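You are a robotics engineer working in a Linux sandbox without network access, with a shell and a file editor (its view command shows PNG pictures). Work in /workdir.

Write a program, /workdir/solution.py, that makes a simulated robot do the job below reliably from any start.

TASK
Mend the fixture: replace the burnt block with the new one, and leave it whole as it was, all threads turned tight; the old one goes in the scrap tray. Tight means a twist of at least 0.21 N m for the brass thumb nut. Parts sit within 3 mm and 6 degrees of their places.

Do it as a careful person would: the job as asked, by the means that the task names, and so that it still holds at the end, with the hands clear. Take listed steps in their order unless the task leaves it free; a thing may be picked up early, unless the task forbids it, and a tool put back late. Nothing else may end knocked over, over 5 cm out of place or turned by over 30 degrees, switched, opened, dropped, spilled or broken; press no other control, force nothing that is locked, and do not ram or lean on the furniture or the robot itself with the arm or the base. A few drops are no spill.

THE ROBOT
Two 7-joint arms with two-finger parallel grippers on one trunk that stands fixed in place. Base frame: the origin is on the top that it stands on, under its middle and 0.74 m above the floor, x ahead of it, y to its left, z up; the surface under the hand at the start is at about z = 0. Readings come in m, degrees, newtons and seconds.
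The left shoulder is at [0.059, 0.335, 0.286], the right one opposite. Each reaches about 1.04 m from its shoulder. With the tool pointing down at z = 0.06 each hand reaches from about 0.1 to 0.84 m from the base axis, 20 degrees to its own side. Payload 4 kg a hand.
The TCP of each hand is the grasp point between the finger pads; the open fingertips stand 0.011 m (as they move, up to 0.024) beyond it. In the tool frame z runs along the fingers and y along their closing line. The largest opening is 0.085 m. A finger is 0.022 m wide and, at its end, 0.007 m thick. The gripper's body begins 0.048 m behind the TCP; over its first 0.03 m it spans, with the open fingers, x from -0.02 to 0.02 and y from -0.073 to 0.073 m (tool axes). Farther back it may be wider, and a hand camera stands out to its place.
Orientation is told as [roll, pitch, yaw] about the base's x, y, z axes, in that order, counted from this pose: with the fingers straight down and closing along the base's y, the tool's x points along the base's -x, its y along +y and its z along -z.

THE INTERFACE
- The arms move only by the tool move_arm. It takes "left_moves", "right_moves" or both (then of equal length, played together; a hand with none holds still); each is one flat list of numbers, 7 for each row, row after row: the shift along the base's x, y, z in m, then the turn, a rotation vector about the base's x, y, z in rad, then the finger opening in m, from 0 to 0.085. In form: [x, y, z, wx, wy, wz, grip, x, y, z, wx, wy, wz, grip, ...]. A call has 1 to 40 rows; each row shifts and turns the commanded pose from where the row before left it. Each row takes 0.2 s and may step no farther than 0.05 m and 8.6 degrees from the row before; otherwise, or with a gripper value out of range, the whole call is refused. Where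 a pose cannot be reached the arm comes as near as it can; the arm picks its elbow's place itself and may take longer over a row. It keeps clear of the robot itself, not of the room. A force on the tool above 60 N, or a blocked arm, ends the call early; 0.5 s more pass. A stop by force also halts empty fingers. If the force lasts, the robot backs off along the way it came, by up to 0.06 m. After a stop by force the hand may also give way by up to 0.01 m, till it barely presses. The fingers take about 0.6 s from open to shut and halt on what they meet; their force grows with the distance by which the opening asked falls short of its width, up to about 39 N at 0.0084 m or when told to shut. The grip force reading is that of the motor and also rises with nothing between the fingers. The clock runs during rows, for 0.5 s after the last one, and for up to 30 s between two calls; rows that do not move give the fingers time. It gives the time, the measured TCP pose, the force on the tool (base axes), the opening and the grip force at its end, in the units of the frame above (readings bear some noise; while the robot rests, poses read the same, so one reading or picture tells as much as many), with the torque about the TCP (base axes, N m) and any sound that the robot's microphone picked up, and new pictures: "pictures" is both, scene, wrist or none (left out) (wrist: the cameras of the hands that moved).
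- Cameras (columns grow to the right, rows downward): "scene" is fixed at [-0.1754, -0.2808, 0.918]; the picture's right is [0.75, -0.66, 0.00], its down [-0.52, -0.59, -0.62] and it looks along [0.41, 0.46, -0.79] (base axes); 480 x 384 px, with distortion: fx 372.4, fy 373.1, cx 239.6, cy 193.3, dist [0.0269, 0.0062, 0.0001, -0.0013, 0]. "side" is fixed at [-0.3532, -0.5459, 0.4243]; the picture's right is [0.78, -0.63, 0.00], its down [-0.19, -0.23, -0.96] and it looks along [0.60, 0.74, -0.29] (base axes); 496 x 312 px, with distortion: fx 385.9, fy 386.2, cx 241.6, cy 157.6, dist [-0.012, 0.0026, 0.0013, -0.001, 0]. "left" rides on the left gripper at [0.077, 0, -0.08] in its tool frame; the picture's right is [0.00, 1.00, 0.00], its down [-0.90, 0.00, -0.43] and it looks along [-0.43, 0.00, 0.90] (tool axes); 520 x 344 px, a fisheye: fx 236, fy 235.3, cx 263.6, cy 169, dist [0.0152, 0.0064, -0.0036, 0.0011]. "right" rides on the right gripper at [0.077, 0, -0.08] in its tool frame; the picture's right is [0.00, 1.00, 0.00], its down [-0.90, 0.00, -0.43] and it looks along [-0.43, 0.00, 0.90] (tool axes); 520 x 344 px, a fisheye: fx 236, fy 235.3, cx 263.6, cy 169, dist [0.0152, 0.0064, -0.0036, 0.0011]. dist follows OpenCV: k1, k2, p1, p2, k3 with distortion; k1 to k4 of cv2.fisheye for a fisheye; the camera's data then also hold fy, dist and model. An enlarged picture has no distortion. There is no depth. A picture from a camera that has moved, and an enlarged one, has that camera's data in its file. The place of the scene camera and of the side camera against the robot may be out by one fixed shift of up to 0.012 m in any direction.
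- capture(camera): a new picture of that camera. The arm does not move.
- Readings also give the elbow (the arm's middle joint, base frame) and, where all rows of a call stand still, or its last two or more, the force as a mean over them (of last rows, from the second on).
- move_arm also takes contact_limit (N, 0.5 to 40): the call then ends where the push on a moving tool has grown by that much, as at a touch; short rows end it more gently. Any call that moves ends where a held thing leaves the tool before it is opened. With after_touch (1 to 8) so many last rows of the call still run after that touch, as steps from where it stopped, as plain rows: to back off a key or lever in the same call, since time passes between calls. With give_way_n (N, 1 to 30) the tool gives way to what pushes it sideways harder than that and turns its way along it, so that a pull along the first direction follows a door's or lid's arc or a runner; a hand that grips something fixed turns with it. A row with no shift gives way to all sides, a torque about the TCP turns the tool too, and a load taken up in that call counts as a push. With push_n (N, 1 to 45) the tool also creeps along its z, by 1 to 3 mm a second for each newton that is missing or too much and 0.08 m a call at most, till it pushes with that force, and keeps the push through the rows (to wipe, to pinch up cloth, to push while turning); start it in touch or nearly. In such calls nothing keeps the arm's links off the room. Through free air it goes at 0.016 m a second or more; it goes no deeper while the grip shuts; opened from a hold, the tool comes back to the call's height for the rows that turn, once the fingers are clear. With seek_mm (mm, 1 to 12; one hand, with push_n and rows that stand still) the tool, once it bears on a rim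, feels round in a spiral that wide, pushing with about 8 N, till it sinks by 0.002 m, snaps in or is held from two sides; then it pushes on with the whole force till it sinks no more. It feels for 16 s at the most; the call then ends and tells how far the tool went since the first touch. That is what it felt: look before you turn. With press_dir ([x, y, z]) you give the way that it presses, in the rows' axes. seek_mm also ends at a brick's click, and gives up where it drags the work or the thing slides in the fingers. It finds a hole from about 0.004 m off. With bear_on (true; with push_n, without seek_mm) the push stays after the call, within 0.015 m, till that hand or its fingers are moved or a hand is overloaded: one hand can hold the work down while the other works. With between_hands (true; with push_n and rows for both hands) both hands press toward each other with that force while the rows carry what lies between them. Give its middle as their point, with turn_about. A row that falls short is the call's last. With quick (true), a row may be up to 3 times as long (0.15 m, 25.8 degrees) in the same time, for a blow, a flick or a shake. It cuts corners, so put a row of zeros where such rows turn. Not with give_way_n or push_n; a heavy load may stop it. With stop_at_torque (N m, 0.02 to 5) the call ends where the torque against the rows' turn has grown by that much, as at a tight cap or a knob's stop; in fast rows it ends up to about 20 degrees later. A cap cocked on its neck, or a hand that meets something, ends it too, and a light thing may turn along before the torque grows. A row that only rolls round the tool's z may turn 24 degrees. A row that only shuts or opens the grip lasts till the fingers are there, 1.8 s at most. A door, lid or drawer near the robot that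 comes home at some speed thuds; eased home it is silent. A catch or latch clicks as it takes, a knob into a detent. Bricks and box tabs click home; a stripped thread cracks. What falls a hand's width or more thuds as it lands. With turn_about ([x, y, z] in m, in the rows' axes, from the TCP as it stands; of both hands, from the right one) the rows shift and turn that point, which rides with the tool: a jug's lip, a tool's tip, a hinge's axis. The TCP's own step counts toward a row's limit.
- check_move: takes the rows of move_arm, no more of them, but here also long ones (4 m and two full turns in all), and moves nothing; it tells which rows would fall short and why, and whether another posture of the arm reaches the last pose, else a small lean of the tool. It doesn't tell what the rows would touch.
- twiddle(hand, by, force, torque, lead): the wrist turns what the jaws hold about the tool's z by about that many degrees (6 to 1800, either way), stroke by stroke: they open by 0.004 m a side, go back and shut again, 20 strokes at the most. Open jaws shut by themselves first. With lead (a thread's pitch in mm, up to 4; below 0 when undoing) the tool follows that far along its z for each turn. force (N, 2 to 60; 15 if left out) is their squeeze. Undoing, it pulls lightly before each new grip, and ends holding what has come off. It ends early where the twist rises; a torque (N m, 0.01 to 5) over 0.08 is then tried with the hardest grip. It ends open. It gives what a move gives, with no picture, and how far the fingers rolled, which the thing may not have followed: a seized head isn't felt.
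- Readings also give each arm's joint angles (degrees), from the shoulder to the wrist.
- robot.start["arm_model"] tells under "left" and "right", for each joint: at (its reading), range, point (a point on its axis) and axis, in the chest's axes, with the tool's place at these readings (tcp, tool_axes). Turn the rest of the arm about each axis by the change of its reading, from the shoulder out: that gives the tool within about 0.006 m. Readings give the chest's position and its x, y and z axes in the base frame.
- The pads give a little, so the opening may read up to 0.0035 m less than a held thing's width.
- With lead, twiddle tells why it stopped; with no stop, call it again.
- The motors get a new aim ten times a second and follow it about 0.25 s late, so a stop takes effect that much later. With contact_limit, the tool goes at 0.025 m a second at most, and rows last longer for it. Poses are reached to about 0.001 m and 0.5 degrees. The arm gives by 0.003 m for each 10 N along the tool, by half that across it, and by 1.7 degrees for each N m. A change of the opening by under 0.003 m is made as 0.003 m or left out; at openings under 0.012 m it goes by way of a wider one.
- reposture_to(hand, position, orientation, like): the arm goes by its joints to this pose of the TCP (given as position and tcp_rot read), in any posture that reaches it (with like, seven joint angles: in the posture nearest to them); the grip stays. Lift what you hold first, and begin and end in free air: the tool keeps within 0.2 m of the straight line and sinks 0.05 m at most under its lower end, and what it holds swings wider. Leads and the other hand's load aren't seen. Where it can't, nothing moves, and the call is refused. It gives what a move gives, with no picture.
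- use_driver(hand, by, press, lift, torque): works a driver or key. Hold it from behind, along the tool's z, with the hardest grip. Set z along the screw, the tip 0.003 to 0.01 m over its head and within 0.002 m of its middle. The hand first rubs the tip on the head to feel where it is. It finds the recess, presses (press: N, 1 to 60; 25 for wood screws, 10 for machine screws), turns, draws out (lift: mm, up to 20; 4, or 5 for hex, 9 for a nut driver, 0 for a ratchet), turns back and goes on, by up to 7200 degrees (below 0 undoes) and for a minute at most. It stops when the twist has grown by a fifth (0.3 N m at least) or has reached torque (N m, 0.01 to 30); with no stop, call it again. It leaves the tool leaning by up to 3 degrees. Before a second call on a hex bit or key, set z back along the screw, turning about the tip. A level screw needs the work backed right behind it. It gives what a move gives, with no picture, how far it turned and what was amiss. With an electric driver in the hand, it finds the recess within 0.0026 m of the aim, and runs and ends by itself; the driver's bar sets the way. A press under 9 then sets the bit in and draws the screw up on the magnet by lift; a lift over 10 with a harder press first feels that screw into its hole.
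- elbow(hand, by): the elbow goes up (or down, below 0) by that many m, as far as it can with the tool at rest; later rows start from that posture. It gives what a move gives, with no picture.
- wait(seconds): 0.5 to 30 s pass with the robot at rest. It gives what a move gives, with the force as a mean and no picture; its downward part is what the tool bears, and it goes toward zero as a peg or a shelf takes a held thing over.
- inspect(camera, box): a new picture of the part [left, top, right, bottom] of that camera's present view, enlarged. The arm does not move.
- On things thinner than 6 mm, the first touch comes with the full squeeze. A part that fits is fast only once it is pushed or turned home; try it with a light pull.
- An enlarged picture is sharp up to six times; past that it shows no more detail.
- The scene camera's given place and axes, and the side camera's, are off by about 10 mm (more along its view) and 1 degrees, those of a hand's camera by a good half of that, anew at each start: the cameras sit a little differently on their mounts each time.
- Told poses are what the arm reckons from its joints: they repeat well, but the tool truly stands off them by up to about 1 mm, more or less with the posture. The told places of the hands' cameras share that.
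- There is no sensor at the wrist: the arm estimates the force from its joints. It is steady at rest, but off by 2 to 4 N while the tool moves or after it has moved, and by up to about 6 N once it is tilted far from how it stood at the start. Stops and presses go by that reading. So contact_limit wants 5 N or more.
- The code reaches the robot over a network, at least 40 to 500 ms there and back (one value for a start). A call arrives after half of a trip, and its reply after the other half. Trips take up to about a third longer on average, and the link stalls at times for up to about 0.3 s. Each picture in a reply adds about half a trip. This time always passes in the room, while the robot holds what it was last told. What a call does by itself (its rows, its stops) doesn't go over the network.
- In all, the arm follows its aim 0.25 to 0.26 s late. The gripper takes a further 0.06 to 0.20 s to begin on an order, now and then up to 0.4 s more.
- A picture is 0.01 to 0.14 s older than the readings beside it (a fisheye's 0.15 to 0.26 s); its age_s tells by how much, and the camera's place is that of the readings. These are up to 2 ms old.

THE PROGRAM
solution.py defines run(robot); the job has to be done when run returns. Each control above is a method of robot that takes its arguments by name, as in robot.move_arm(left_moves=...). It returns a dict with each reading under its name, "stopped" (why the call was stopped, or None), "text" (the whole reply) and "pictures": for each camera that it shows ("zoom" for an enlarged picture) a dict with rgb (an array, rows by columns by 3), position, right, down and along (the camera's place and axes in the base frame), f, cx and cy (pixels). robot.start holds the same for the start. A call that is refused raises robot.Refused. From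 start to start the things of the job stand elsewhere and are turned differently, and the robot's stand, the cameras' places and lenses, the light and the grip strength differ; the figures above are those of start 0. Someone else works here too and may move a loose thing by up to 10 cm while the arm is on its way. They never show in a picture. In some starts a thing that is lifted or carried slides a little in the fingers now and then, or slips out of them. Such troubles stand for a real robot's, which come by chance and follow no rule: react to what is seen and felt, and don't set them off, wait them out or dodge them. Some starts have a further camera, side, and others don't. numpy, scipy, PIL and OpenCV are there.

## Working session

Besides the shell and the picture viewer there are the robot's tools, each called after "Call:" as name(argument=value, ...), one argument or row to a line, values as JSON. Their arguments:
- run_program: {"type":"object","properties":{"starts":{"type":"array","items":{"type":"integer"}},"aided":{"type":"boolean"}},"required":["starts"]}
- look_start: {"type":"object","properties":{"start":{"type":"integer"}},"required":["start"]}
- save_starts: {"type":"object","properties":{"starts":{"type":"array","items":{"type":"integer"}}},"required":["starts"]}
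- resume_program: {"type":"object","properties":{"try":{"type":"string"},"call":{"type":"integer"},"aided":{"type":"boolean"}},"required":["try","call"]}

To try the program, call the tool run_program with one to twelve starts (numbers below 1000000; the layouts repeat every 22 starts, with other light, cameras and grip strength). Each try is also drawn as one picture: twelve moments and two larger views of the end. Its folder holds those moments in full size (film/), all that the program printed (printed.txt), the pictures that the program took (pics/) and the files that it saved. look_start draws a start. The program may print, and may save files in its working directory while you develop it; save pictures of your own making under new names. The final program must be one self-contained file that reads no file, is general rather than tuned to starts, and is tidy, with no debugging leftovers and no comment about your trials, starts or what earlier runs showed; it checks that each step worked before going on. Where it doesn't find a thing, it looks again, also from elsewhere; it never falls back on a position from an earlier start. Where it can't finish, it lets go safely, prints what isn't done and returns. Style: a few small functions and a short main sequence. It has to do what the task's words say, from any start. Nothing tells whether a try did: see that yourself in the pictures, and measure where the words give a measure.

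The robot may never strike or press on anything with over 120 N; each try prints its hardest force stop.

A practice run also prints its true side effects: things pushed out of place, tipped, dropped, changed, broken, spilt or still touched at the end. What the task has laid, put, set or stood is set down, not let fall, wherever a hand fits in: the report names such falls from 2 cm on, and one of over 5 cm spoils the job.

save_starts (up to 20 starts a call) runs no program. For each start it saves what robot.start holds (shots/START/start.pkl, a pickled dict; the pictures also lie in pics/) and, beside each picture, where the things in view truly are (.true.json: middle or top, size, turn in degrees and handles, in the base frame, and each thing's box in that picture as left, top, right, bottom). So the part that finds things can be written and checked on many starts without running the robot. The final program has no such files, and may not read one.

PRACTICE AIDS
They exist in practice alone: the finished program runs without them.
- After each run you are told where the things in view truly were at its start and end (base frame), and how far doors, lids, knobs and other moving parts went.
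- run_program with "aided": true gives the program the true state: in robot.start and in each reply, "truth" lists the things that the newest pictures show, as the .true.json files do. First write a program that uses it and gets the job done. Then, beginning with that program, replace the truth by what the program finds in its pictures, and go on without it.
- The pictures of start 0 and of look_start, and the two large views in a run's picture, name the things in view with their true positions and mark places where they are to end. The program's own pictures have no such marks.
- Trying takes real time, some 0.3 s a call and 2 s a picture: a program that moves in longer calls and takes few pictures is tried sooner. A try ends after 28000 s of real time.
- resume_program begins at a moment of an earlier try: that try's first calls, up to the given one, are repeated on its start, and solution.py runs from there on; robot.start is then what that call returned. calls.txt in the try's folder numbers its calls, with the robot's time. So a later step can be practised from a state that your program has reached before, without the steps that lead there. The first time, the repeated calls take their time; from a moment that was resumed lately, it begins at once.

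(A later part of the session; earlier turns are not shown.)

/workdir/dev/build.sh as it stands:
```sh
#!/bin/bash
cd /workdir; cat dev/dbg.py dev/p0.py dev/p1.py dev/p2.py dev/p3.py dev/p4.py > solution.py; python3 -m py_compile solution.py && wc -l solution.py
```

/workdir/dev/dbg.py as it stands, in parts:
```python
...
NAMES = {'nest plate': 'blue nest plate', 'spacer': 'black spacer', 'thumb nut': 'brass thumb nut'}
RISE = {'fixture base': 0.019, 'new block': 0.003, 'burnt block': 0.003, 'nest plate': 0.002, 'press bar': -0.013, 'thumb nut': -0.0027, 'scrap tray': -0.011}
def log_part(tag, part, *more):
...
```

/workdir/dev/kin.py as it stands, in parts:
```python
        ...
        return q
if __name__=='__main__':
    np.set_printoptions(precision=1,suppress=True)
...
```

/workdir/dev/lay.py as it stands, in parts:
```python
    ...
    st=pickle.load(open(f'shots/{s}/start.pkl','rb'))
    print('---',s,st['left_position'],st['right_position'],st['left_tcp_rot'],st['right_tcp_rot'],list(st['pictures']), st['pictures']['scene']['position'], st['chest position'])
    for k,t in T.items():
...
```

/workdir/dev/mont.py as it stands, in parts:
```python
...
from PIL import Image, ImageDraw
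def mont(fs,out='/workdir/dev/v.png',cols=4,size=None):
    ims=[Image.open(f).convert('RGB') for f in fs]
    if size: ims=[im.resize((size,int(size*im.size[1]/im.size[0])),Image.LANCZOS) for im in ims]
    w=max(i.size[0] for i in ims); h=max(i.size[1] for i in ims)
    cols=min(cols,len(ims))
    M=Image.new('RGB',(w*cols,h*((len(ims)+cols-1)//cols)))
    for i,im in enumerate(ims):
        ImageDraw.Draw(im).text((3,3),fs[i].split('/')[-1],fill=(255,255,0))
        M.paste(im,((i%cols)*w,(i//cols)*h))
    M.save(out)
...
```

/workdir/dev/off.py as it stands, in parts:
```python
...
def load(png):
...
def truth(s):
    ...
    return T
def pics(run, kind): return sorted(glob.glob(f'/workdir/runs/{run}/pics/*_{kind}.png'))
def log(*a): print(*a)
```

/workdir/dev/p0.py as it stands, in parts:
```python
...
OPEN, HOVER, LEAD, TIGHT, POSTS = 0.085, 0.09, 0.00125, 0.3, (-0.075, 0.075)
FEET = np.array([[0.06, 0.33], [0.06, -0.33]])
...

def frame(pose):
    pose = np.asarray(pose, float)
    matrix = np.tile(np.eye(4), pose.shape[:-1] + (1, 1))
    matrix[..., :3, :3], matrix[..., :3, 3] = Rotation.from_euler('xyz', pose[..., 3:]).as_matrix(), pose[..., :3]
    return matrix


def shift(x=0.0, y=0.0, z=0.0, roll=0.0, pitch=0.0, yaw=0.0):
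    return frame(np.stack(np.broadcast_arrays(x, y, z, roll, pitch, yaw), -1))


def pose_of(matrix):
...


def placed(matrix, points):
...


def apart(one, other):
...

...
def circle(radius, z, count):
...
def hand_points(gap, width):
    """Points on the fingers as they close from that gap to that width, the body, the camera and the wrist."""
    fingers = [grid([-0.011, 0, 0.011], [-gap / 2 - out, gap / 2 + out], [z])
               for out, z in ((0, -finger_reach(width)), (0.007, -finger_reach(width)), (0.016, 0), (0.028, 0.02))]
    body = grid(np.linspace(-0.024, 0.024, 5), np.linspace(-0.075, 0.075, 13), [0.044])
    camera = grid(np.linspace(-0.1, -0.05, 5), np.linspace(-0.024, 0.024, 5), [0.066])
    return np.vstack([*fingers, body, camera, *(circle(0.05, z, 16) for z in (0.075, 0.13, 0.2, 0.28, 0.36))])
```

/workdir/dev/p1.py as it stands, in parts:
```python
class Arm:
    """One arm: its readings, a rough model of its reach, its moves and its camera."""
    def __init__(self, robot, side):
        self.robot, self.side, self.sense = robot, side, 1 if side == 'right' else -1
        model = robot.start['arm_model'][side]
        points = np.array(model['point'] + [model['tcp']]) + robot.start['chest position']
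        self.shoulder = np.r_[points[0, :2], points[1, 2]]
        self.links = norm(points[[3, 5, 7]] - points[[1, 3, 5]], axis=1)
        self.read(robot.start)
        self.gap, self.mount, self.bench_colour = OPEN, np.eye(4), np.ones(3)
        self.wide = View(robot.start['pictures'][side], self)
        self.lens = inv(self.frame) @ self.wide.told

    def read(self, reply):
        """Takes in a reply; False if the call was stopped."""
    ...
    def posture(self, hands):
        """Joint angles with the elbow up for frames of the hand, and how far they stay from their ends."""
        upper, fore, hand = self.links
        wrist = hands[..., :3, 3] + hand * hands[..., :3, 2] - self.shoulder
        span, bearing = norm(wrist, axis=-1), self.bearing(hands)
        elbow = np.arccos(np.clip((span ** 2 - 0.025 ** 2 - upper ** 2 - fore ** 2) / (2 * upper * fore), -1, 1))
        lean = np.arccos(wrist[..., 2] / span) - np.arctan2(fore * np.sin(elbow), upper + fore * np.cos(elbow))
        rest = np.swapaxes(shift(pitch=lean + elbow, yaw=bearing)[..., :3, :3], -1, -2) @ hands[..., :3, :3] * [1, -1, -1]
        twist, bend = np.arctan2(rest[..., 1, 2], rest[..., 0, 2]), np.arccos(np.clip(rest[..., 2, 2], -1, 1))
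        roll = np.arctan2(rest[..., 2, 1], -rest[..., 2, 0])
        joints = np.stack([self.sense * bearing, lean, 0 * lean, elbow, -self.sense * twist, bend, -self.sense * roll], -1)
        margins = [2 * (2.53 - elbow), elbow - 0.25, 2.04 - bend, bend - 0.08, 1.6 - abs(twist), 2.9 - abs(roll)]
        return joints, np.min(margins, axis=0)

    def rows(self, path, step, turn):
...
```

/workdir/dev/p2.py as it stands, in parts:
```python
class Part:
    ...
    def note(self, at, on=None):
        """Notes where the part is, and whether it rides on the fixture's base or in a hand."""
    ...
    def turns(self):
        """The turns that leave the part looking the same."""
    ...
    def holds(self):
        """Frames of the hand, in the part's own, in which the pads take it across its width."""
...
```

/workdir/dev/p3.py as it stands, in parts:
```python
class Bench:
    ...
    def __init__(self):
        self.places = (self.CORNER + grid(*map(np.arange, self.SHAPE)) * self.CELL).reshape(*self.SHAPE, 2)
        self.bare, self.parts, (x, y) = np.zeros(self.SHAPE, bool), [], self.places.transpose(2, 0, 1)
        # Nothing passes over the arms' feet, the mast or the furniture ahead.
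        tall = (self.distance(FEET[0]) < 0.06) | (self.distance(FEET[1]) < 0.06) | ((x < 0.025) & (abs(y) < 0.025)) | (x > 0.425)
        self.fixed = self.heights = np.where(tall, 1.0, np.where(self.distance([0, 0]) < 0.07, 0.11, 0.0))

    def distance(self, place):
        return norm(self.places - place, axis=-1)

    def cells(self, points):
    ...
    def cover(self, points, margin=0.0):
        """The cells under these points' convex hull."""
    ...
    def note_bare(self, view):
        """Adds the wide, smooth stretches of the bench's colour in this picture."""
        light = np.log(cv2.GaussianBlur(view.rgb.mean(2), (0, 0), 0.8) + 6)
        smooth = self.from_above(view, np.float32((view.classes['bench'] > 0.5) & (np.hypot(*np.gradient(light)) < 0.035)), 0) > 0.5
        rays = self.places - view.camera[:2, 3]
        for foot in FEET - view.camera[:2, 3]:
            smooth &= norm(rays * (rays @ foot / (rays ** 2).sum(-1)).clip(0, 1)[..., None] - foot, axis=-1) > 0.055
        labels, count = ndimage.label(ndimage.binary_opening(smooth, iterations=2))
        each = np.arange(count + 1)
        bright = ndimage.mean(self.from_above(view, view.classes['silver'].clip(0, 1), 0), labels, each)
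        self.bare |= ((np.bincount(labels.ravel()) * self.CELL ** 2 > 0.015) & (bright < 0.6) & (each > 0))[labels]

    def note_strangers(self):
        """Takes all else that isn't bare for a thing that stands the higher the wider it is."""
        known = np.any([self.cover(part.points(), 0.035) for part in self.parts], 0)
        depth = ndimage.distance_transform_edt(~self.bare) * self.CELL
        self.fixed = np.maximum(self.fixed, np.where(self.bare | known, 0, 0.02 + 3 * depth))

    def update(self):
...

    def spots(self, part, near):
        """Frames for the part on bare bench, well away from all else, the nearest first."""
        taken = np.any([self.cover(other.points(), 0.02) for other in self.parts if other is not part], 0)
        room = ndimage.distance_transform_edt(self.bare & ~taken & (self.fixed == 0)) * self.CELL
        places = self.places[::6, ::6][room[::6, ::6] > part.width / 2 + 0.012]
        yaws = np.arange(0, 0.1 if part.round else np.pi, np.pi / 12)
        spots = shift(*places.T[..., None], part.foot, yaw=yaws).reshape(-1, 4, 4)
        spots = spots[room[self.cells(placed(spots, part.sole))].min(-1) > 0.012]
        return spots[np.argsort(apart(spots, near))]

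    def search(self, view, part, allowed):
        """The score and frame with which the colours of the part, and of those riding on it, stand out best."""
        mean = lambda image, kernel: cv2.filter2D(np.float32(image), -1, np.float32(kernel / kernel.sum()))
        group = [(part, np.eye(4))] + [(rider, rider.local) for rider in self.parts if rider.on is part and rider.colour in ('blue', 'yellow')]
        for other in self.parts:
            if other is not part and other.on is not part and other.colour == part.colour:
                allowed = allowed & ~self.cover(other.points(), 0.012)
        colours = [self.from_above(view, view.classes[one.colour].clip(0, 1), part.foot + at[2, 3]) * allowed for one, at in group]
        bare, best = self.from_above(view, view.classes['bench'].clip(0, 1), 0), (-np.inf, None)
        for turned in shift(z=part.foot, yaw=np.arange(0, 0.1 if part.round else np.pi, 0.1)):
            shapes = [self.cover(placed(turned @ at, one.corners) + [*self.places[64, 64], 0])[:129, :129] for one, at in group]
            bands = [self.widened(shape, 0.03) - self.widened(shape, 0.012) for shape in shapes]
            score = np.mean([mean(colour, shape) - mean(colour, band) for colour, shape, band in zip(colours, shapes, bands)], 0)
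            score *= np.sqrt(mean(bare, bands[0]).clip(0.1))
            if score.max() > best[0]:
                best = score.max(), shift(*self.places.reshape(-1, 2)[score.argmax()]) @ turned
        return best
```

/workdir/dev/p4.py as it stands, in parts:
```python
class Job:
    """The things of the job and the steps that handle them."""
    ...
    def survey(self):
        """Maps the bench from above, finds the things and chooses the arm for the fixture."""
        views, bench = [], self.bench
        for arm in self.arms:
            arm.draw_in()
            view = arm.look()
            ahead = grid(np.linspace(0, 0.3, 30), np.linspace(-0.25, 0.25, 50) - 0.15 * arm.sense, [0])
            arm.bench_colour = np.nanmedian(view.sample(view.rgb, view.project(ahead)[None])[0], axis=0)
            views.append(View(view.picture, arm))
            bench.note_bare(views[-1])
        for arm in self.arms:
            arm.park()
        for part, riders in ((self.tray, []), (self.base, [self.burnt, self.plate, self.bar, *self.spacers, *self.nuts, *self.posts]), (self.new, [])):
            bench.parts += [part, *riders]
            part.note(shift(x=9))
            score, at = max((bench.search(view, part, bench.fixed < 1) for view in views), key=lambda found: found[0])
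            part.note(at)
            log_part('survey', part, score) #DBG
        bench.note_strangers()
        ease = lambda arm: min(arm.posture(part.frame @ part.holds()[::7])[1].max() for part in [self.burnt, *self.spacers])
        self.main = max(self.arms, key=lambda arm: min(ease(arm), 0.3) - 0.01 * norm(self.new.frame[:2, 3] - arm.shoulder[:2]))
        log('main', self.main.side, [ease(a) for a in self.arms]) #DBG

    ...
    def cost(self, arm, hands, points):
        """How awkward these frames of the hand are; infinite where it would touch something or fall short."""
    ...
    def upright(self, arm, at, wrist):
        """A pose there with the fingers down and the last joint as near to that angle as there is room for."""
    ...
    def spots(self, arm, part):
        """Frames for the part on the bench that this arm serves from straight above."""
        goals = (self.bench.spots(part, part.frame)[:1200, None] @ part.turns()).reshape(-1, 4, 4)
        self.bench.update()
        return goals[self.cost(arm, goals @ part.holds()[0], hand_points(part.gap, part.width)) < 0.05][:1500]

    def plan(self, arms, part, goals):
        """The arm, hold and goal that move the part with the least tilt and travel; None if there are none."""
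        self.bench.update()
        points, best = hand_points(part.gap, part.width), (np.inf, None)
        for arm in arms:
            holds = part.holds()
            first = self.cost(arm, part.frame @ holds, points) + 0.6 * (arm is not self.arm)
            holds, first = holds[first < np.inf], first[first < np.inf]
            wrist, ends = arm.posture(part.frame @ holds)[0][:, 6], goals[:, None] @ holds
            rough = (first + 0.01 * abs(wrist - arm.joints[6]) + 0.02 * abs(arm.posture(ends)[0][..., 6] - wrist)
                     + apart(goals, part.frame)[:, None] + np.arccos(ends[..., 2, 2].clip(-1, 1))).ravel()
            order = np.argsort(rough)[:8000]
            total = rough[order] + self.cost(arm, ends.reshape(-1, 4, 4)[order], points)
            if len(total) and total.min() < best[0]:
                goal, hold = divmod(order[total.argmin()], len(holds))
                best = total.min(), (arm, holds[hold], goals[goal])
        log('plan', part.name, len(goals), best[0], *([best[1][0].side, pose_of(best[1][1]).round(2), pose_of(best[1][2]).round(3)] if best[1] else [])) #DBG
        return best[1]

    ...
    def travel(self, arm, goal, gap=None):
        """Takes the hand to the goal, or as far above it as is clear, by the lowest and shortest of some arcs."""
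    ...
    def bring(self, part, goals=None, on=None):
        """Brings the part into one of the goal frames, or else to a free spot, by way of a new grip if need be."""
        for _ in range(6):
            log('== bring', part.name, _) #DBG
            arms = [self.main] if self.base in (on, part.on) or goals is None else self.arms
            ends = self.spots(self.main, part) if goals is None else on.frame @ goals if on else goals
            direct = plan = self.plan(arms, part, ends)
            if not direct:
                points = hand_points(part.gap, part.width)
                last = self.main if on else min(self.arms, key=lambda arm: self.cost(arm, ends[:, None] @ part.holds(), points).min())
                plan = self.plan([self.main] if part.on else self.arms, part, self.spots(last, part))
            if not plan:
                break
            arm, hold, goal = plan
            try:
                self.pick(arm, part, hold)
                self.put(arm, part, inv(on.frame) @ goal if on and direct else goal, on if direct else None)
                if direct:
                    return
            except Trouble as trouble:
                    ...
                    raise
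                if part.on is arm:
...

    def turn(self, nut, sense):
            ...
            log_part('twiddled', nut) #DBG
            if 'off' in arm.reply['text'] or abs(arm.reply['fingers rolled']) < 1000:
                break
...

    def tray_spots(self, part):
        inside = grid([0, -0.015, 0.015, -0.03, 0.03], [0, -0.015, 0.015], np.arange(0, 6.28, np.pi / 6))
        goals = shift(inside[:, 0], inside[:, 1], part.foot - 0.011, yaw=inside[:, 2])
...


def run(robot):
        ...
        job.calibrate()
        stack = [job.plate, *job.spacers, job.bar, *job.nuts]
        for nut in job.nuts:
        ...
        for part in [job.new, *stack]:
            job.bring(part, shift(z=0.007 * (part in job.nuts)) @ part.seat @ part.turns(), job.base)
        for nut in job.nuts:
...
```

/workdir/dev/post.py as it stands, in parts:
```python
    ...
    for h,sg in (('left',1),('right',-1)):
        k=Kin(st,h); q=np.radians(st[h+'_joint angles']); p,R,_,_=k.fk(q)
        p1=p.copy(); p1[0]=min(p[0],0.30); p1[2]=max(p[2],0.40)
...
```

```bash
cd /workdir; cat > dev/mock.py <<'E'
import sys,time,types; sys.path.insert(0,'/workdir/dev')
from off import *
from multiprocessing import Pool
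LOG=[]
def log(*a): LOG.append(' '.join(map(str,a)))
def log_reply(*a): pass
def note_truth(*a): pass
def log_part(*a): pass
for f in ('p0','p1','p2','p3','p4'): exec(open(f'/workdir/dev/{f}.py').read())
class Robot:
    class Refused(Exception): pass
    def __init__(s,run,start):
        s.start=pickle.load(open(f'/workdir/shots/{start%22}/start.pkl','rb')); s.st=dict(s.start); s.run=run; s.job=None
    def reply(s,side):
        arm=[a for a in s.job.arms if a.side==side][0]
        H=frame(np.r_[s.st[side+'_position'],np.radians(s.st[side+'_tcp_rot'])]); q,m=arm.posture(H)
        s.st[side+'_joint angles']=np.degrees(q); s.st['fingers rolled']=0; return dict(s.st)
    def move_arm(s,**k):
        side='left' if 'left_moves' in k else 'right'; rows=np.reshape(k[side+'_moves'],(-1,7)); assert len(rows)<=40
        assert (norm(rows[:,:3],axis=1)<=0.05).all() and (norm(rows[:,3:6],axis=1)<=0.15).all(), rows
        R=Rotation.from_euler('xyz',s.st[side+'_tcp_rot'],degrees=True)
        for r in rows: R=Rotation.from_rotvec(r[3:6])*R
        s.st[side+'_position']=s.st[side+'_position']+rows[:,:3].sum(0); s.st[side+'_tcp_rot']=R.as_euler('xyz',degrees=True); s.st['time']+=0.2*len(rows)+0.8
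        s.st[side+'_opening']=rows[-1,6]+0.008
        return s.reply(side)
    def reposture_to(s,hand,position,orientation,like):
        s.st[hand+'_position']=np.array(position); s.st[hand+'_tcp_rot']=orientation; s.st['time']+=5; return s.reply(hand)
    def twiddle(s,hand,**k): return s.reply(hand)
    def capture(s,camera): return {'pictures':{camera:load(pics(s.run,camera)[1 if s.run<'013' else 1])}}
def one(run):
    start=int(run.split('start')[1]); LOG.clear(); r=Robot(run,start); T=truth(start); t0=time.time(); errs=[]
    init=Job.__init__
    def init2(self,robot): init(self,robot); robot.job=self
    def calibrate(self):
        for part,name in ((self.tray,'scrap tray'),(self.base,'fixture base'),(self.new,'new block')):
            t=T[name]; c=t.get('centre',t.get('top')); errs.append(f"{norm(part.frame[:2,3]-c[:2])*1000:.0f}/{(np.degrees(pose_of(part.frame)[5])-t['yaw']+90)%180-90:.0f}")
            part.note(shift(c[0],c[1],part.foot,yaw=np.radians(t['yaw'])))
        self.travel(self.main,self.upright(self.main,self.base.frame@shift(z=0.19),0),OPEN)
    look=Arm.look
    Job.__init__=init2; Job.calibrate=calibrate; Job.locate=lambda s,p:True
    Arm.look=lambda s,points=None: look(s) if points is None else types.SimpleNamespace(fit=lambda p,at,*a,**k:(at,1))
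    import io,contextlib,traceback
    out=io.StringIO()
    with contextlib.redirect_stdout(out):
        try: globals()['run'](r)
        except Exception: print(traceback.format_exc()[-700:])
    open(f'/tmp/mock{start}.txt','w').write('\n'.join(LOG))
    plans=[l.split() for l in LOG if l.startswith('plan')]
    return f"{start} {errs} {[l for l in LOG if l.startswith('main')][0][:7]} plans {len(plans)} {out.getvalue().strip()} cpu {time.time()-t0:.0f}"
if __name__=='__main__':
    runs=[os.path.basename(d) for a in sys.argv[1:] for d in sorted(glob.glob('/workdir/runs/'+a))]
    with Pool(4,maxtasksperchild=1) as p:
        for o in p.imap(one,runs): print(o)
E
nproc; OMP_NUM_THREADS=1 timeout 550 python3 dev/mock.py '012_*'
```

```text
2
0 ['9/2', '13/3', '8/6'] main ri plans 0 ^
  File "<string>", line 262, in run
  File "/workdir/dev/mock.py", line 38, in calibrate
    self.travel(self.main,self.upright(self.main,self.base.frame@shift(z=0.19),0),OPEN)
    ~~~~~~~~~~~^^^^^^^^^^^^^^^^^^^^^^^^^^^^^^^^^^^^^^^^^^^^^^^^^^^^^^^^^^^^^^^^^^^^^^^^
  File "<string>", line 141, in travel
  File "<string>", line 25, in frame
  File "scipy/spatial/transform/_rotation.pyx", line 1428, in scipy.spatial.transform._rotation.Rotation.from_euler
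  File "scipy/spatial/transform/_rotation.pyx", line 541, in scipy.spatial.transform._rotation._format_angles
ValueError: Expected `angles` to be at most 2-dimensional with width equal to number of axes specified, got (72, 100, 3) for shape cpu 25
10 ['15/2', '2/2', '16/-2'] main le plans 0 ^
  File "<string>", line 262, in run
  File "/workdir/dev/mock.py", line 38, in calibrate
    self.travel(self.main,self.upright(self.main,self.base.frame@shift(z=0.19),0),OPEN)
    ~~~~~~~~~~~^^^^^^^^^^^^^^^^^^^^^^^^^^^^^^^^^^^^^^^^^^^^^^^^^^^^^^^^^^^^^^^^^^^^^^^^
  File "<string>", line 141, in travel
  File "<string>", line 25, in frame
  File "scipy/spatial/transform/_rotation.pyx", line 1428, in scipy.spatial.transform._rotation.Rotation.from_euler
  File "scipy/spatial/transform/_rotation.pyx", line 541, in scipy.spatial.transform._rotation._format_angles
ValueError: Expected `angles` to be at most 2-dimensional with width equal to number of axes specified, got (72, 100, 3) for shape cpu 25
11 ['19/2', '5/-2', '9/3'] main le plans 0 ^
  File "<string>", line 262, in run
  File "/workdir/dev/mock.py", line 38, in calibrate
    self.travel(self.main,self.upright(self.main,self.base.frame@shift(z=0.19),0),OPEN)
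    ~~~~~~~~~~~^^^^^^^^^^^^^^^^^^^^^^^^^^^^^^^^^^^^^^^^^^^^^^^^^^^^^^^^^^^^^^^^^^^^^^^^
  File "<string>", line 141, in travel
  File "<string>", line 25, in frame
  File "scipy/spatial/transform/_rotation.pyx", line 1428, in scipy.spatial.transform._rotation.Rotation.from_euler
  File "scipy/spatial/transform/_rotation.pyx", line 541, in scipy.spatial.transform._rotation._format_angles
ValueError: Expected `angles` to be at most 2-dimensional with width equal to number of axes specified, got (72, 100, 3) for shape cpu 25
15 ['7/-0', '5/1', '2/0'] main ri plans 0 ^
  File "<string>", line 262, in run
  File "/workdir/dev/mock.py", line 38, in calibrate
    self.travel(self.main,self.upright(self.main,self.base.frame@shift(z=0.19),0),OPEN)
    ~~~~~~~~~~~^^^^^^^^^^^^^^^^^^^^^^^^^^^^^^^^^^^^^^^^^^^^^^^^^^^^^^^^^^^^^^^^^^^^^^^^
  File "<string>", line 141, in travel
  File "<string>", line 25, in frame
  File "scipy/spatial/transform/_rotation.pyx", line 1428, in scipy.spatial.transform._rotation.Rotation.from_euler
  File "scipy/spatial/transform/_rotation.pyx", line 541, in scipy.spatial.transform._rotation._format_angles
ValueError: Expected `angles` to be at most 2-dimensional with width equal to number of axes specified, got (72, 100, 3) for shape cpu 24
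16 ['18/-0', '18/2', '8/-4'] main ri plans 0 ^
  File "<string>", line 262, in run
  File "/workdir/dev/mock.py", line 38, in calibrate
    self.travel(self.main,self.upright(self.main,self.base.frame@shift(z=0.19),0),OPEN)
    ~~~~~~~~~~~^^^^^^^^^^^^^^^^^^^^^^^^^^^^^^^^^^^^^^^^^^^^^^^^^^^^^^^^^^^^^^^^^^^^^^^^
  File "<string>", line 141, in travel
  File "<string>", line 25, in frame
  File "scipy/spatial/transform/_rotation.pyx", line 1428, in scipy.spatial.transform._rotation.Rotation.from_euler
  File "scipy/spatial/transform/_rotation.pyx", line 541, in scipy.spatial.transform._rotation._format_angles
ValueError: Expected `angles` to be at most 2-dimensional with width equal to number of axes specified, got (72, 100, 3) for shape cpu 25
18 ['6/2', '6/1', '3/-1'] main le plans 0 ^
  File "<string>", line 262, in run
  File "/workdir/dev/mock.py", line 38, in calibrate
    self.travel(self.main,self.upright(self.main,self.base.frame@shift(z=0.19),0),OPEN)
    ~~~~~~~~~~~^^^^^^^^^^^^^^^^^^^^^^^^^^^^^^^^^^^^^^^^^^^^^^^^^^^^^^^^^^^^^^^^^^^^^^^^
  File "<string>", line 141, in travel
  File "<string>", line 25, in frame
  File "scipy/spatial/transform/_rotation.pyx", line 1428, in scipy.spatial.transform._rotation.Rotation.from_euler
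  File "scipy/spatial/transform/_rotation.pyx", line 541, in scipy.spatial.transform._rotation._format_angles
ValueError: Expected `angles` to be at most 2-dimensional with width equal to number of axes specified, got (72, 100, 3) for shape cpu 22
2 ['11/1', '13/2', '10/-3'] main le plans 0 ^
  File "<string>", line 262, in run
  File "/workdir/dev/mock.py", line 38, in calibrate
    self.travel(self.main,self.upright(self.main,self.base.frame@shift(z=0.19),0),OPEN)
    ~~~~~~~~~~~^^^^^^^^^^^^^^^^^^^^^^^^^^^^^^^^^^^^^^^^^^^^^^^^^^^^^^^^^^^^^^^^^^^^^^^^
  File "<string>", line 141, in travel
  File "<string>", line 25, in frame
  File "scipy/spatial/transform/_rotation.pyx", line 1428, in scipy.spatial.transform._rotation.Rotation.from_euler
  File "scipy/spatial/transform/_rotation.pyx", line 541, in scipy.spatial.transform._rotation._format_angles
ValueError: Expected `angles` to be at most 2-dimensional with width equal to number of axes specified, got (72, 100, 3) for shape cpu 24
21 ['9/2', '8/-1', '10/1'] main ri plans 0 ^
  File "<string>", line 262, in run
  File "/workdir/dev/mock.py", line 38, in calibrate
    self.travel(self.main,self.upright(self.main,self.base.frame@shift(z=0.19),0),OPEN)
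    ~~~~~~~~~~~^^^^^^^^^^^^^^^^^^^^^^^^^^^^^^^^^^^^^^^^^^^^^^^^^^^^^^^^^^^^^^^^^^^^^^^^
  File "<string>", line 141, in travel
  File "<string>", line 25, in frame
  File "scipy/spatial/transform/_rotation.pyx", line 1428, in scipy.spatial.transform._rotation.Rotation.from_euler
  File "scipy/spatial/transform/_rotation.pyx", line 541, in scipy.spatial.transform._rotation._format_angles
ValueError: Expected `angles` to be at most 2-dimensional with width equal to number of axes specified, got (72, 100, 3) for shape cpu 24
3 ['11/2', '4/-2', '11/-1'] main le plans 0 ^
  File "<string>", line 262, in run
  File "/workdir/dev/mock.py", line 38, in calibrate
    self.travel(self.main,self.upright(self.main,self.base.frame@shift(z=0.19),0),OPEN)
    ~~~~~~~~~~~^^^^^^^^^^^^^^^^^^^^^^^^^^^^^^^^^^^^^^^^^^^^^^^^^^^^^^^^^^^^^^^^^^^^^^^^
  File "<string>", line 141, in travel
  File "<string>", line 25, in frame
  File "scipy/spatial/transform/_rotation.pyx", line 1428, in scipy.spatial.transform._rotation.Rotation.from_euler
  File "scipy/spatial/transform/_rotation.pyx", line 541, in scipy.spatial.transform._rotation._format_angles
ValueError: Expected `angles` to be at most 2-dimensional with width equal to number of axes specified, got (72, 100, 3) for shape cpu 24
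5 ['8/2', '7/-1', '8/7'] main ri plans 0 ^
  File "<string>", line 262, in run
  File "/workdir/dev/mock.py", line 38, in calibrate
    self.travel(self.main,self.upright(self.main,self.base.frame@shift(z=0.19),0),OPEN)
    ~~~~~~~~~~~^^^^^^^^^^^^^^^^^^^^^^^^^^^^^^^^^^^^^^^^^^^^^^^^^^^^^^^^^^^^^^^^^^^^^^^^
  File "<string>", line 141, in travel
  File "<string>", line 25, in frame
  File "scipy/spatial/transform/_rotation.pyx", line 1428, in scipy.spatial.transform._rotation.Rotation.from_euler
  File "scipy/spatial/transform/_rotation.pyx", line 541, in scipy.spatial.transform._rotation._format_angles
ValueError: Expected `angles` to be at most 2-dimensional with width equal to number of axes specified, got (72, 100, 3) for shape cpu 24
6 ['7/-0', '6/-1', '8/6'] main ri plans 0 ^
  File "<string>", line 262, in run
  File "/workdir/dev/mock.py", line 38, in calibrate
    self.travel(self.main,self.upright(self.main,self.base.frame@shift(z=0.19),0),OPEN)
    ~~~~~~~~~~~^^^^^^^^^^^^^^^^^^^^^^^^^^^^^^^^^^^^^^^^^^^^^^^^^^^^^^^^^^^^^^^^^^^^^^^^
  File "<string>", line 141, in travel
  File "<string>", line 25, in frame
  File "scipy/spatial/transform/_rotation.pyx", line 1428, in scipy.spatial.transform._rotation.Rotation.from_euler
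  File "scipy/spatial/transform/_rotation.pyx", line 541, in scipy.spatial.transform._rotation._format_angles
ValueError: Expected `angles` to be at most 2-dimensional with width equal to number of axes specified, got (72, 100, 3) for shape cpu 23
9 ['2/2', '4/-2', '1/-0'] main ri plans 0 ^
  File "<string>", line 262, in run
  File "/workdir/dev/mock.py", line 38, in calibrate
    self.travel(self.main,self.upright(self.main,self.base.frame@shift(z=0.19),0),OPEN)
    ~~~~~~~~~~~^^^^^^^^^^^^^^^^^^^^^^^^^^^^^^^^^^^^^^^^^^^^^^^^^^^^^^^^^^^^^^^^^^^^^^^^
  File "<string>", line 141, in travel
  File "<string>", line 25, in frame
  File "scipy/spatial/transform/_rotation.pyx", line 1428, in scipy.spatial.transform._rotation.Rotation.from_euler
  File "scipy/spatial/transform/_rotation.pyx", line 541, in scipy.spatial.transform._rotation._format_angles
ValueError: Expected `angles` to be at most 2-dimensional with width equal to number of axes specified, got (72, 100, 3) for shape cpu 22
```

```bash
cd /workdir; python3 - <<'E'
s=open('dev/p0.py').read()
a=s.index("def frame(pose):"); b=s.index("def shift(")
s=s[:a]+'''def frame(pose):
    rows = np.reshape(pose, (-1, 6))
    matrix = np.tile(np.eye(4), (len(rows), 1, 1))
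    matrix[:, :3, :3], matrix[:, :3, 3] = Rotation.from_euler('xyz', rows[:, 3:]).as_matrix(), rows[:, :3]
    return matrix.reshape(*np.shape(pose)[:-1], 4, 4)


'''+s[b:]
open('dev/p0.py','w').write(s)
s=open('dev/mock.py').read()
s=s.replace("except Exception: print(traceback.format_exc()[-700:])","except Exception as e: print(repr(e)[:100],[(f.name,f.lineno) for f in traceback.extract_tb(e.__traceback__)][-3:])").replace("Pool(4","Pool(2")
open('dev/mock.py','w').write(s)
E
OMP_NUM_THREADS=1 timeout 550 python3 dev/mock.py '012_start[02]'
```

```text
0 ['9/2', '13/3', '8/6'] main ri plans 9 Not done: the new block could not be moved cpu 14
2 ['11/1', '13/2', '10/-3'] main le plans 7 T: there is no clear way
Not done: there is no clear way cpu 14
```

```bash
cd /workdir; cut -c1-170 /tmp/mock0.txt | grep -v -E "^(held|after)" | tail -32; echo; cut -c1-170 /tmp/mock2.txt | grep -v -E "^(held|after)"| tail -8
```

```text
travel [0. 0. 0.] 0.242 0.07 6
== bring thumb nut 0
plan thumb nut 1249 0.1736120609235364 right [0.   0.   0.02 0.   0.   0.  ] [ 0.2    0.075  0.011  0.     0.    -1.963]
travel [0. 0. 0.] 0.249 0.74 2
travel [0. 0. 0.] 0.183 0.5 8
== bring thumb nut 0
plan thumb nut 841 0.4226523256096286 right [0.   0.   0.02 0.   0.   0.  ] [0.32  0.165 0.011 0.    0.    0.   ]
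travel [0.04 0.   0.  ] 0.249 0.02 11
travel [0. 0. 0.] 0.183 0.32 15
== bring press bar 0
plan press bar 107 0.2382245283148737 right [0. 0. 0. 0. 0. 0.] [ 0.08   0.135  0.026  0.     0.    -1.309]
travel [0. 0. 0.] 0.219 0.66 15
travel [0.   0.   0.06] 0.186 0.58 9
== bring spacer 0
plan spacer 698 0.14814543861034477 right [0.   0.   0.02 0.   0.   0.39] [ 0.26   0.09   0.015  0.     0.    -1.963]
travel [0. 0. 0.] 0.206 0.76 6
travel [0. 0. 0.] 0.187 0.58 8
== bring spacer 0
plan spacer 570 0.3445661979965507 right [0.   0.   0.02 0.   0.   0.  ] [0.32  0.105 0.015 0.    0.    0.   ]
travel [0. 0. 0.] 0.206 0.24 9
travel [0. 0. 0.] 0.187 0.3 15
== bring nest plate 0
plan nest plate 18 0.3120827264759559 right [0.   0.   0.02 0.   0.   0.  ] [ 0.245  0.     0.004  0.     0.    -2.88 ]
travel [0. 0. 0.] 0.189 0.74 15
travel [ 0.   -0.07  0.  ] 0.178 0.38 12
== bring burnt block 0
plan burnt block 40 0.522509733596721 right [0.   0.   0.02 0.   0.   0.  ] [ 0.235 -0.13   0.016  0.     0.     3.142]
travel [0.04 0.   0.  ] 0.174 0.6 10
travel [0.04 0.07 0.  ] 0.104 0.2 16
== bring new block 0
plan new block 2 inf
plan new block 6 inf

== bring nest plate 0
plan nest plate 601 0.31899845193201076 left [0.   0.   0.02 0.   0.   0.  ] [ 0.29   0.78   0.004  0.     0.    -1.047]
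travel [0. 0. 0.] 0.189 0.58 8
travel [0. 0. 0.] 0.178 0.54 11
== bring burnt block 0
plan burnt block 40 1.9722170303202549 left [-0.01  0.    0.02  0.   -0.52  0.  ] [0.093 0.189 0.016 0.    0.    2.199]
travel [0. 0. 0.] 0.176 0.74 10
TROUBLE there is no clear way
```

```bash
cd /workdir; python3 - <<'E'
s=open('dev/mock.py').read()
s=s.replace("    open(f'/tmp/mock{start}.txt'","    b=r.job.bench; b.update(); im=np.dstack([np.clip(b.heights/0.15,0,1)*255,b.bare*120,(b.heights>0)*90]).astype(np.uint8)[::-1,::-1][20:260,20:620]; Image.fromarray(im).save(f'/tmp/mock{start:02d}.png')\n    open(f'/tmp/mock{start}.txt'")
open('dev/mock.py','w').write(s)
s=open('dev/p4.py').read()
s=s.replace('''        goals = (self.bench.spots(part, part.frame)[:1200, None] @ part.turns()).reshape(-1, 4, 4)
        self.bench.update()
''','''        goals = (self.bench.spots(part, part.frame)[:, None] @ part.turns()).reshape(-1, 4, 4)
        goals = goals[arm.posture(goals @ part.holds()[0])[1] > 0.2][:5000]
        self.bench.update()
''').replace("hand_points(part.gap, part.width)) < 0.05][:1500]","hand_points(part.gap, part.width)) < np.inf][:1500]")
open('dev/p4.py','w').write(s)
E
OMP_NUM_THREADS=1 timeout 550 python3 dev/mock.py '012_*';  python3 dev/mont.py 3 0 /tmp/mock??.png
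```

```text
0 ['9/2', '13/3', '8/6'] main ri plans 9 Not done: the new block could not be moved cpu 14
10 ['15/2', '2/2', '16/-2'] main le plans 6 ValueError('zero-size array to reduction operation minimum which has no identity') [('bring', 213), ('<lambda>', 213), ('_amin', 47)] cpu 13
11 ['19/2', '5/-2', '9/3'] main le plans 14 done 359.5999999999999 cpu 15
15 ['7/-0', '5/1', '2/0'] main ri plans 6 ValueError('zero-size array to reduction operation minimum which has no identity') [('bring', 213), ('<lambda>', 213), ('_amin', 47)] cpu 13
16 ['18/-0', '18/2', '8/-4'] main ri plans 9 Not done: the new block could not be moved cpu 14
18 ['6/2', '6/1', '3/-1'] main le plans 16 done 424.1999999999999 cpu 17
2 ['11/1', '13/2', '10/-3'] main le plans 7 T: there is no clear way
Not done: there is no clear way cpu 15
21 ['9/2', '8/-1', '10/1'] main ri plans 16 done 397.0 cpu 17
3 ['11/2', '4/-2', '11/-1'] main le plans 14 done 367.3999999999999 cpu 17
5 ['8/2', '7/-1', '8/7'] main ri plans 16 done 404.39999999999986 cpu 17
6 ['7/-0', '6/-1', '8/6'] main ri plans 16 done 412.80000000000007 cpu 16
9 ['2/2', '4/-2', '1/-0'] main ri plans 6 ValueError('zero-size array to reduction operation minimum which has no identity') [('bring', 213), ('<lambda>', 213), ('_amin', 47)] cpu 13
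```

View /workdir/dev/v.png

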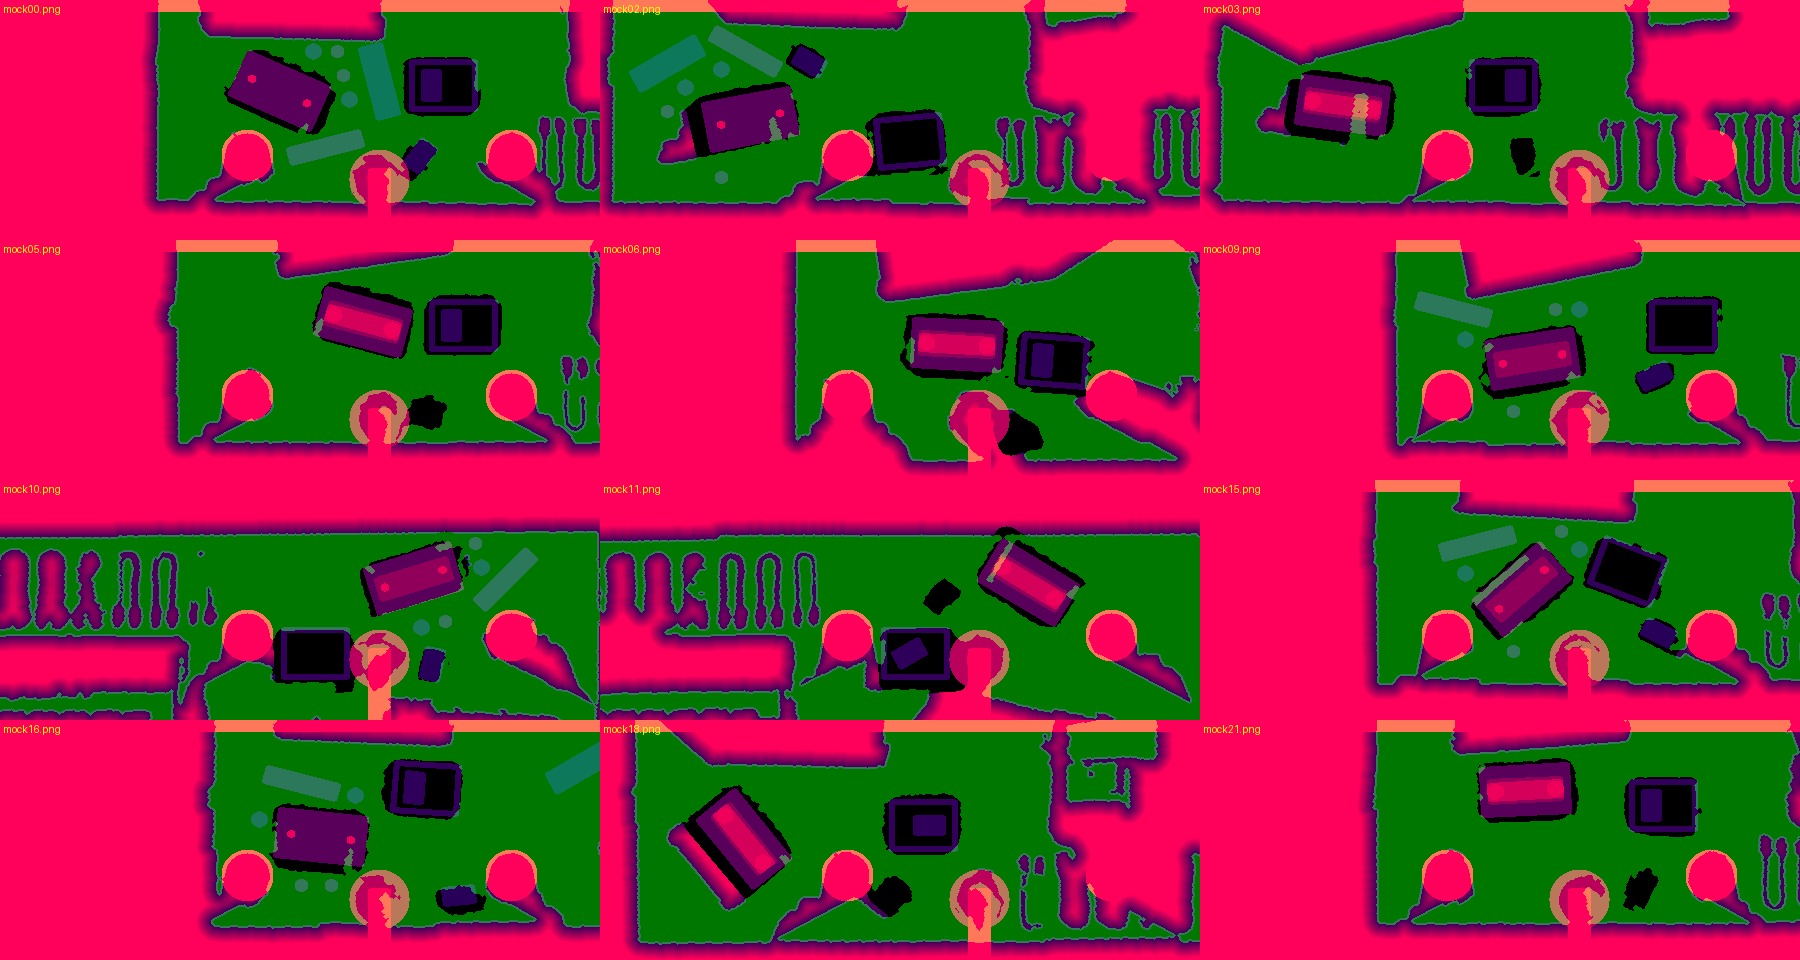

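```bash
cd /workdir; python3 -c "
import pickle
d=pickle.load(open('shots/0/start.pkl','rb')); print(d['arm_model']['left']['range'], d['arm_model']['right']['range'])"; grep -h "joints allow" runs/012*/log.txt | cut -c1-260 | sed -n '1,4p'; python3 - <<'E'
import sys; sys.path.insert(0,'dev')
from off import *
for s in range(22):
    T=truth(s); f=lambda n:(np.round(T[n].get('centre',T[n].get('top'))[:2],2).tolist(),int(T[n]['yaw'])) if n in T else None
    print(s,*f('fixture base'),'|',*f('new block'),'|',*f('scrap tray'))
E
```

```text
[[-175.0, 175.0], [-126.0, 126.0], [-175.0, 175.0], [2.0, 145.0], [-175.0, 175.0], [-117.0, 117.0], [-175.0, 175.0]] [[-175.0, 175.0], [-126.0, 126.0], [-175.0, 175.0], [2.0, 145.0], [-175.0, 175.0], [-117.0, 117.0], [-175.0, 175.0]]
   l 6.2 [269.8 329.5 450.1] [  -0.3    0.1 -179.9] F [ 0.6 -0.7 -1.2] T 0.06 o 19.6 0.0 q [ 23 -15  15  92   4 102  -8]  left joints allow a turn about the tool's z of: [230.0, -180.0]
   r 14.8 [ 269.  -329.9  449.6] [  -0.3    0.  -179.8] F [-0.9  1.7 -0.2] T -0.02 o 20.0 0.0 q [ 38 -16  24  92   6 102 -13]  right joints allow a turn about the tool's z of: [180.0, -230.0]
   r 29.6 [222.2 249.1 240.3] [   0.     0.3 -105.7] F [-1.  -0.2  0.7] T -0.1 o 85.3 0.1 q [ 68  44 -15  54  10  82  -6]  right joints allow a turn about the tool's z of: [190.0, -200.0]
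   r 31.6 [220.9 249.9 240.1] [   0.     0.3 -105.7] F [-0.5 -0.4 -0.1] T -0.07 o 85.3 0.0 q [ 68  44 -15  54  10  82  -6]  right joints allow a turn about the tool's z of: [190.0, -200.0]
0 [0.22, 0.25] -114 | [0.06, -0.1] -37 | [0.24, -0.16] -90
1 [0.21, -0.04] -87 | [0.02, -0.14] 172 | [0.24, -0.31] -90
2 [0.15, 0.57] -79 | [0.29, 0.42] 60 | [0.1, 0.17] 96
3 [0.19, 0.59] -98 | [0.07, 0.14] -179 | [0.24, 0.19] -90
4 [0.2, 0.58] -125 | [0.04, 0.2] 77 | [0.22, 0.3] -86
5 [0.24, 0.04] -105 | [0.02, -0.13] 79 | [0.24, -0.21] -90
6 [0.19, 0.06] -93 | [-0.04, -0.11] 103 | [0.15, -0.19] -94
7 [0.26, 0.05] -89 | [-0.01, -0.16] 99 | [0.24, -0.31] -90
8 [0.23, -0.03] -95 | [-0.0, -0.22] -71 | [0.24, -0.31] -90
9 [0.15, 0.12] -81 | [0.11, -0.19] -65 | [0.24, -0.26] -90
10 [0.2, -0.09] 107 | [-0.01, -0.13] 168 | [0.02, 0.16] 90
11 [0.19, -0.12] 59 | [0.16, 0.1] 140 | [0.02, 0.16] 90
12 [0.2, 0.11] -101 | [0.01, -0.13] 63 | [0.18, -0.16] -90
13 [0.22, 0.12] -80 | [0.1, -0.18] -103 | [0.24, -0.21] -90
14 [0.25, 0.06] -77 | [0.06, -0.14] 133 | [0.24, -0.31] -90
15 [0.18, 0.14] -49 | [0.07, -0.2] -117 | [0.22, -0.12] 69
16 [0.16, 0.15] -96 | [0.01, -0.2] -84 | [0.28, -0.12] -94
17 [0.22, 0.13] -109 | [0.08, -0.21] -135 | [0.24, -0.21] -90
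18 [0.15, 0.59] -141 | [0.01, 0.21] -127 | [0.18, 0.14] -90
19 [0.17, 0.03] -119 | [0.08, -0.21] -110 | [0.24, -0.21] -90
20 [0.16, 0.08] -108 | [0.08, -0.14] -40 | [0.24, -0.26] -90
21 [0.27, 0.14] -87 | [0.03, -0.16] -26 | [0.24, -0.21] -90
```

```bash
cd /workdir; python3 - <<'E'
def sub(f,*pairs):
    s=open(f).read()
    for a,b in zip(pairs[::2],pairs[1::2]):
        assert a in s,(f,a); s=s.replace(a,b)
    open(f,'w').write(s)
open('dev/sub.py','w').write('''def sub(f,*pairs):
    f='/workdir/dev/'+f; s=open(f).read()
    for a,b in zip(pairs[::2],pairs[1::2]):
        assert s.count(a)==1,(f,s.count(a),a); s=s.replace(a,b)
    open(f,'w').write(s)
def between(f,start,end,new):
    f='/workdir/dev/'+f; s=open(f).read(); a=s.index(start); b=s.index(end,a) if end else len(s)
    open(f,'w').write(s[:a]+new+s[b:])
''')
E
cat > /tmp/e.py <<'E'
import sys; sys.path.insert(0,'/workdir/dev')
from sub import *
sub('p0.py',"*(circle(0.05, z, 16) for z in (0.075, 0.13, 0.2, 0.28, 0.36))","*(circle(0.038 + 0.04 * z, z, 16) for z in (0.075, 0.13, 0.2, 0.28, 0.36))")
sub('p1.py',"2.9 - abs(roll)","3.05 - abs(roll)")
between('p3.py',"        # Nothing passes","    def distance",'''        # Nothing passes over the arms' feet, the mast or the furniture ahead.
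        tall = (self.distance(FEET[0]) < 0.052) | (self.distance(FEET[1]) < 0.052) | ((x < 0.02) & (abs(y) < 0.02)) | (x > 0.425)
        self.fixed = self.heights = np.select([tall, (x < 0.065) & (abs(y) < 0.025), self.distance([0, 0]) < 0.055], [1, 0.12, 0.08])

''')
between('p3.py',"    def note_strangers","        depth =",'''    def note_strangers(self, eyes):
        """Takes all else that isn't bare, or hidden by a part, for a thing that stands the higher the wider it is."""
        known = np.zeros(self.SHAPE, bool)
        for points in (part.points() for part in self.parts):
            eye = min(eyes, key=lambda eye: norm(eye - points[0]))
            known |= self.cover(np.vstack([points, eye + (points - eye) * eye[2] / (eye[2] - points[:, 2:])]), 0.03)
''')
between('p3.py',"    def spots","    def search",'''    def spots(self, part):
        """Frames for the part on bare bench, well away from all else, the nearest first."""
        taken = [other.points() for other in self.parts if other is not part] + [points for width, points in self.kept if width != part.width]
        taken = np.any([self.cover(points, 0.015) for points in taken], 0)
        room = ndimage.distance_transform_edt(self.bare & ~taken & (self.fixed == 0)) * self.CELL
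        places = self.places[::5, ::5][room[::5, ::5] > part.width / 2 + 0.012]
        spots = shift(*places.T[..., None], part.foot, yaw=np.arange(0, 0.1 if part.round else 3.1, np.pi / 12)).reshape(-1, 4, 4)
        spots = spots[room[self.cells(placed(spots, part.sole))].min(-1) > 0.012]
        return spots[np.argsort(apart(spots, part.frame))]

''')
sub('p3.py',"self.bare, self.parts, (x, y) = np.zeros(self.SHAPE, bool), [],","self.bare, self.parts, self.kept, (x, y) = np.zeros(self.SHAPE, bool), [], [],")
between('p4.py',"        bench.note_strangers()","        log('main'",'''        bench.note_strangers([view.camera[:3, 3] for view in views])
        ease = lambda arm, *parts: min(0.2, *(arm.posture(part.frame @ part.holds()[::7])[1].max() for part in parts))
        self.main = max(self.arms, key=lambda arm: 5 * ease(arm, self.burnt, *self.spacers) + (ease(arm, self.new) > 0) / 2)
''')
sub('p4.py',"[ease(a) for a in self.arms]","[ease(a, self.burnt, *self.spacers) for a in self.arms]")
between('p4.py',"    def spots","    def plan",'''    def spots(self, part, arms):
        """Frames for the part on the bench that these arms, or else the first of them, serve from straight above."""
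        spots, holds = self.bench.spots(part), part.holds()[::7]
        self.bench.update()
        for arm in arms:
            near = spots[arm.posture(spots[:, None] @ holds)[1].max(1) > 0.1][:6000 // len(holds)]
            near = near[self.cost(arm, near[:, None] @ holds, hand_points(part.gap, part.width)).min(1) < np.inf]
            spots = near if len(near) or arm is arms[0] else spots
        return spots[:1600 // len(holds)]

    def keep_room(self):
        """Keeps spots free for the long parts, and one where a block can go from one grip to the next."""
        for part, arms in ((self.plate, [self.main]), (self.bar, [self.main]), (self.new, [self.main, *self.arms])):
            for spot in self.spots(part, arms)[:1]:
                self.bench.kept.append((part.width, placed(spot, part.corners)))
            log('kept', part.name, len(self.bench.kept)) #DBG

''')
sub('p4.py',"def plan(self, arms, part, goals):","def plan(self, arms, part, goals, tilt):","            holds = part.holds()\n","            holds = part.holds()\n            holds = holds[holds[:, 2, 2] > np.cos(tilt)]\n",
"        points, best = hand_points(part.gap, part.width), (np.inf, None)\n","        points, best, goals = hand_points(part.gap, part.width), (np.inf, None), (goals[:, None] @ part.turns()).reshape(-1, 4, 4)\n")
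between('p4.py',"            arms = [self.main] if self.base in","            if not plan:",'''            reach = lambda fixture: ([self.main], 0.3) if fixture else (self.arms, 1.0)
            ends = self.spots(part, [self.main]) if goals is None else on.frame @ goals if on else goals
            arms, tilt = reach(on or part.on)
            direct = self.plan(arms, part, ends, tilt)
            arms, tilt = reach(part.on)
            plan = direct or self.plan(arms, part, self.spots(part, [self.main, *self.arms]), tilt)
''')
sub('p4.py',"@ part.seat @ part.turns(), job.base","@ part.seat[None], job.base","np.arange(0, 6.28, np.pi / 6))","np.arange(0, 3.1, np.pi / 6))","        stack = [job.plate","        job.keep_room()\n        stack = [job.plate")
E
python3 /tmp/e.py; OMP_NUM_THREADS=1 timeout 550 python3 dev/mock.py '012_*';  python3 dev/mont.py 3 0 /tmp/mock??.png
```

```text
0 ['9/2', '13/3', '8/6'] main ri plans 16 done 404.9999999999999 cpu 17
10 ['15/2', '2/2', '16/-2'] main le plans 14 done 366.99999999999994 cpu 17
11 ['19/2', '5/-2', '9/3'] main le plans 14 done 357.7999999999998 cpu 17
15 ['7/-0', '5/1', '2/0'] main ri plans 16 done 402.9999999999999 cpu 18
16 ['18/-0', '18/2', '8/-4'] main ri plans 16 done 397.39999999999986 cpu 18
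18 ['6/2', '6/1', '3/-1'] main le plans 16 done 421.9999999999998 cpu 18
2 ['11/1', '13/2', '10/-3'] main le plans 14 done 363.5999999999997 cpu 18
21 ['9/2', '8/-1', '10/1'] main le plans 14 done 382.39999999999986 cpu 17
3 ['11/2', '4/-2', '11/-1'] main le plans 16 done 401.3999999999998 cpu 18
5 ['8/2', '7/-1', '8/7'] main le plans 14 done 360.9999999999999 cpu 17
6 ['7/-0', '6/-1', '8/6'] main le plans 14 done 391.59999999999985 cpu 17
9 ['2/2', '4/-2', '1/-0'] main ri plans 16 done 407.39999999999975 cpu 18
```

```bash
cd /workdir; dev/build.sh
```

```text
702 solution.py
```

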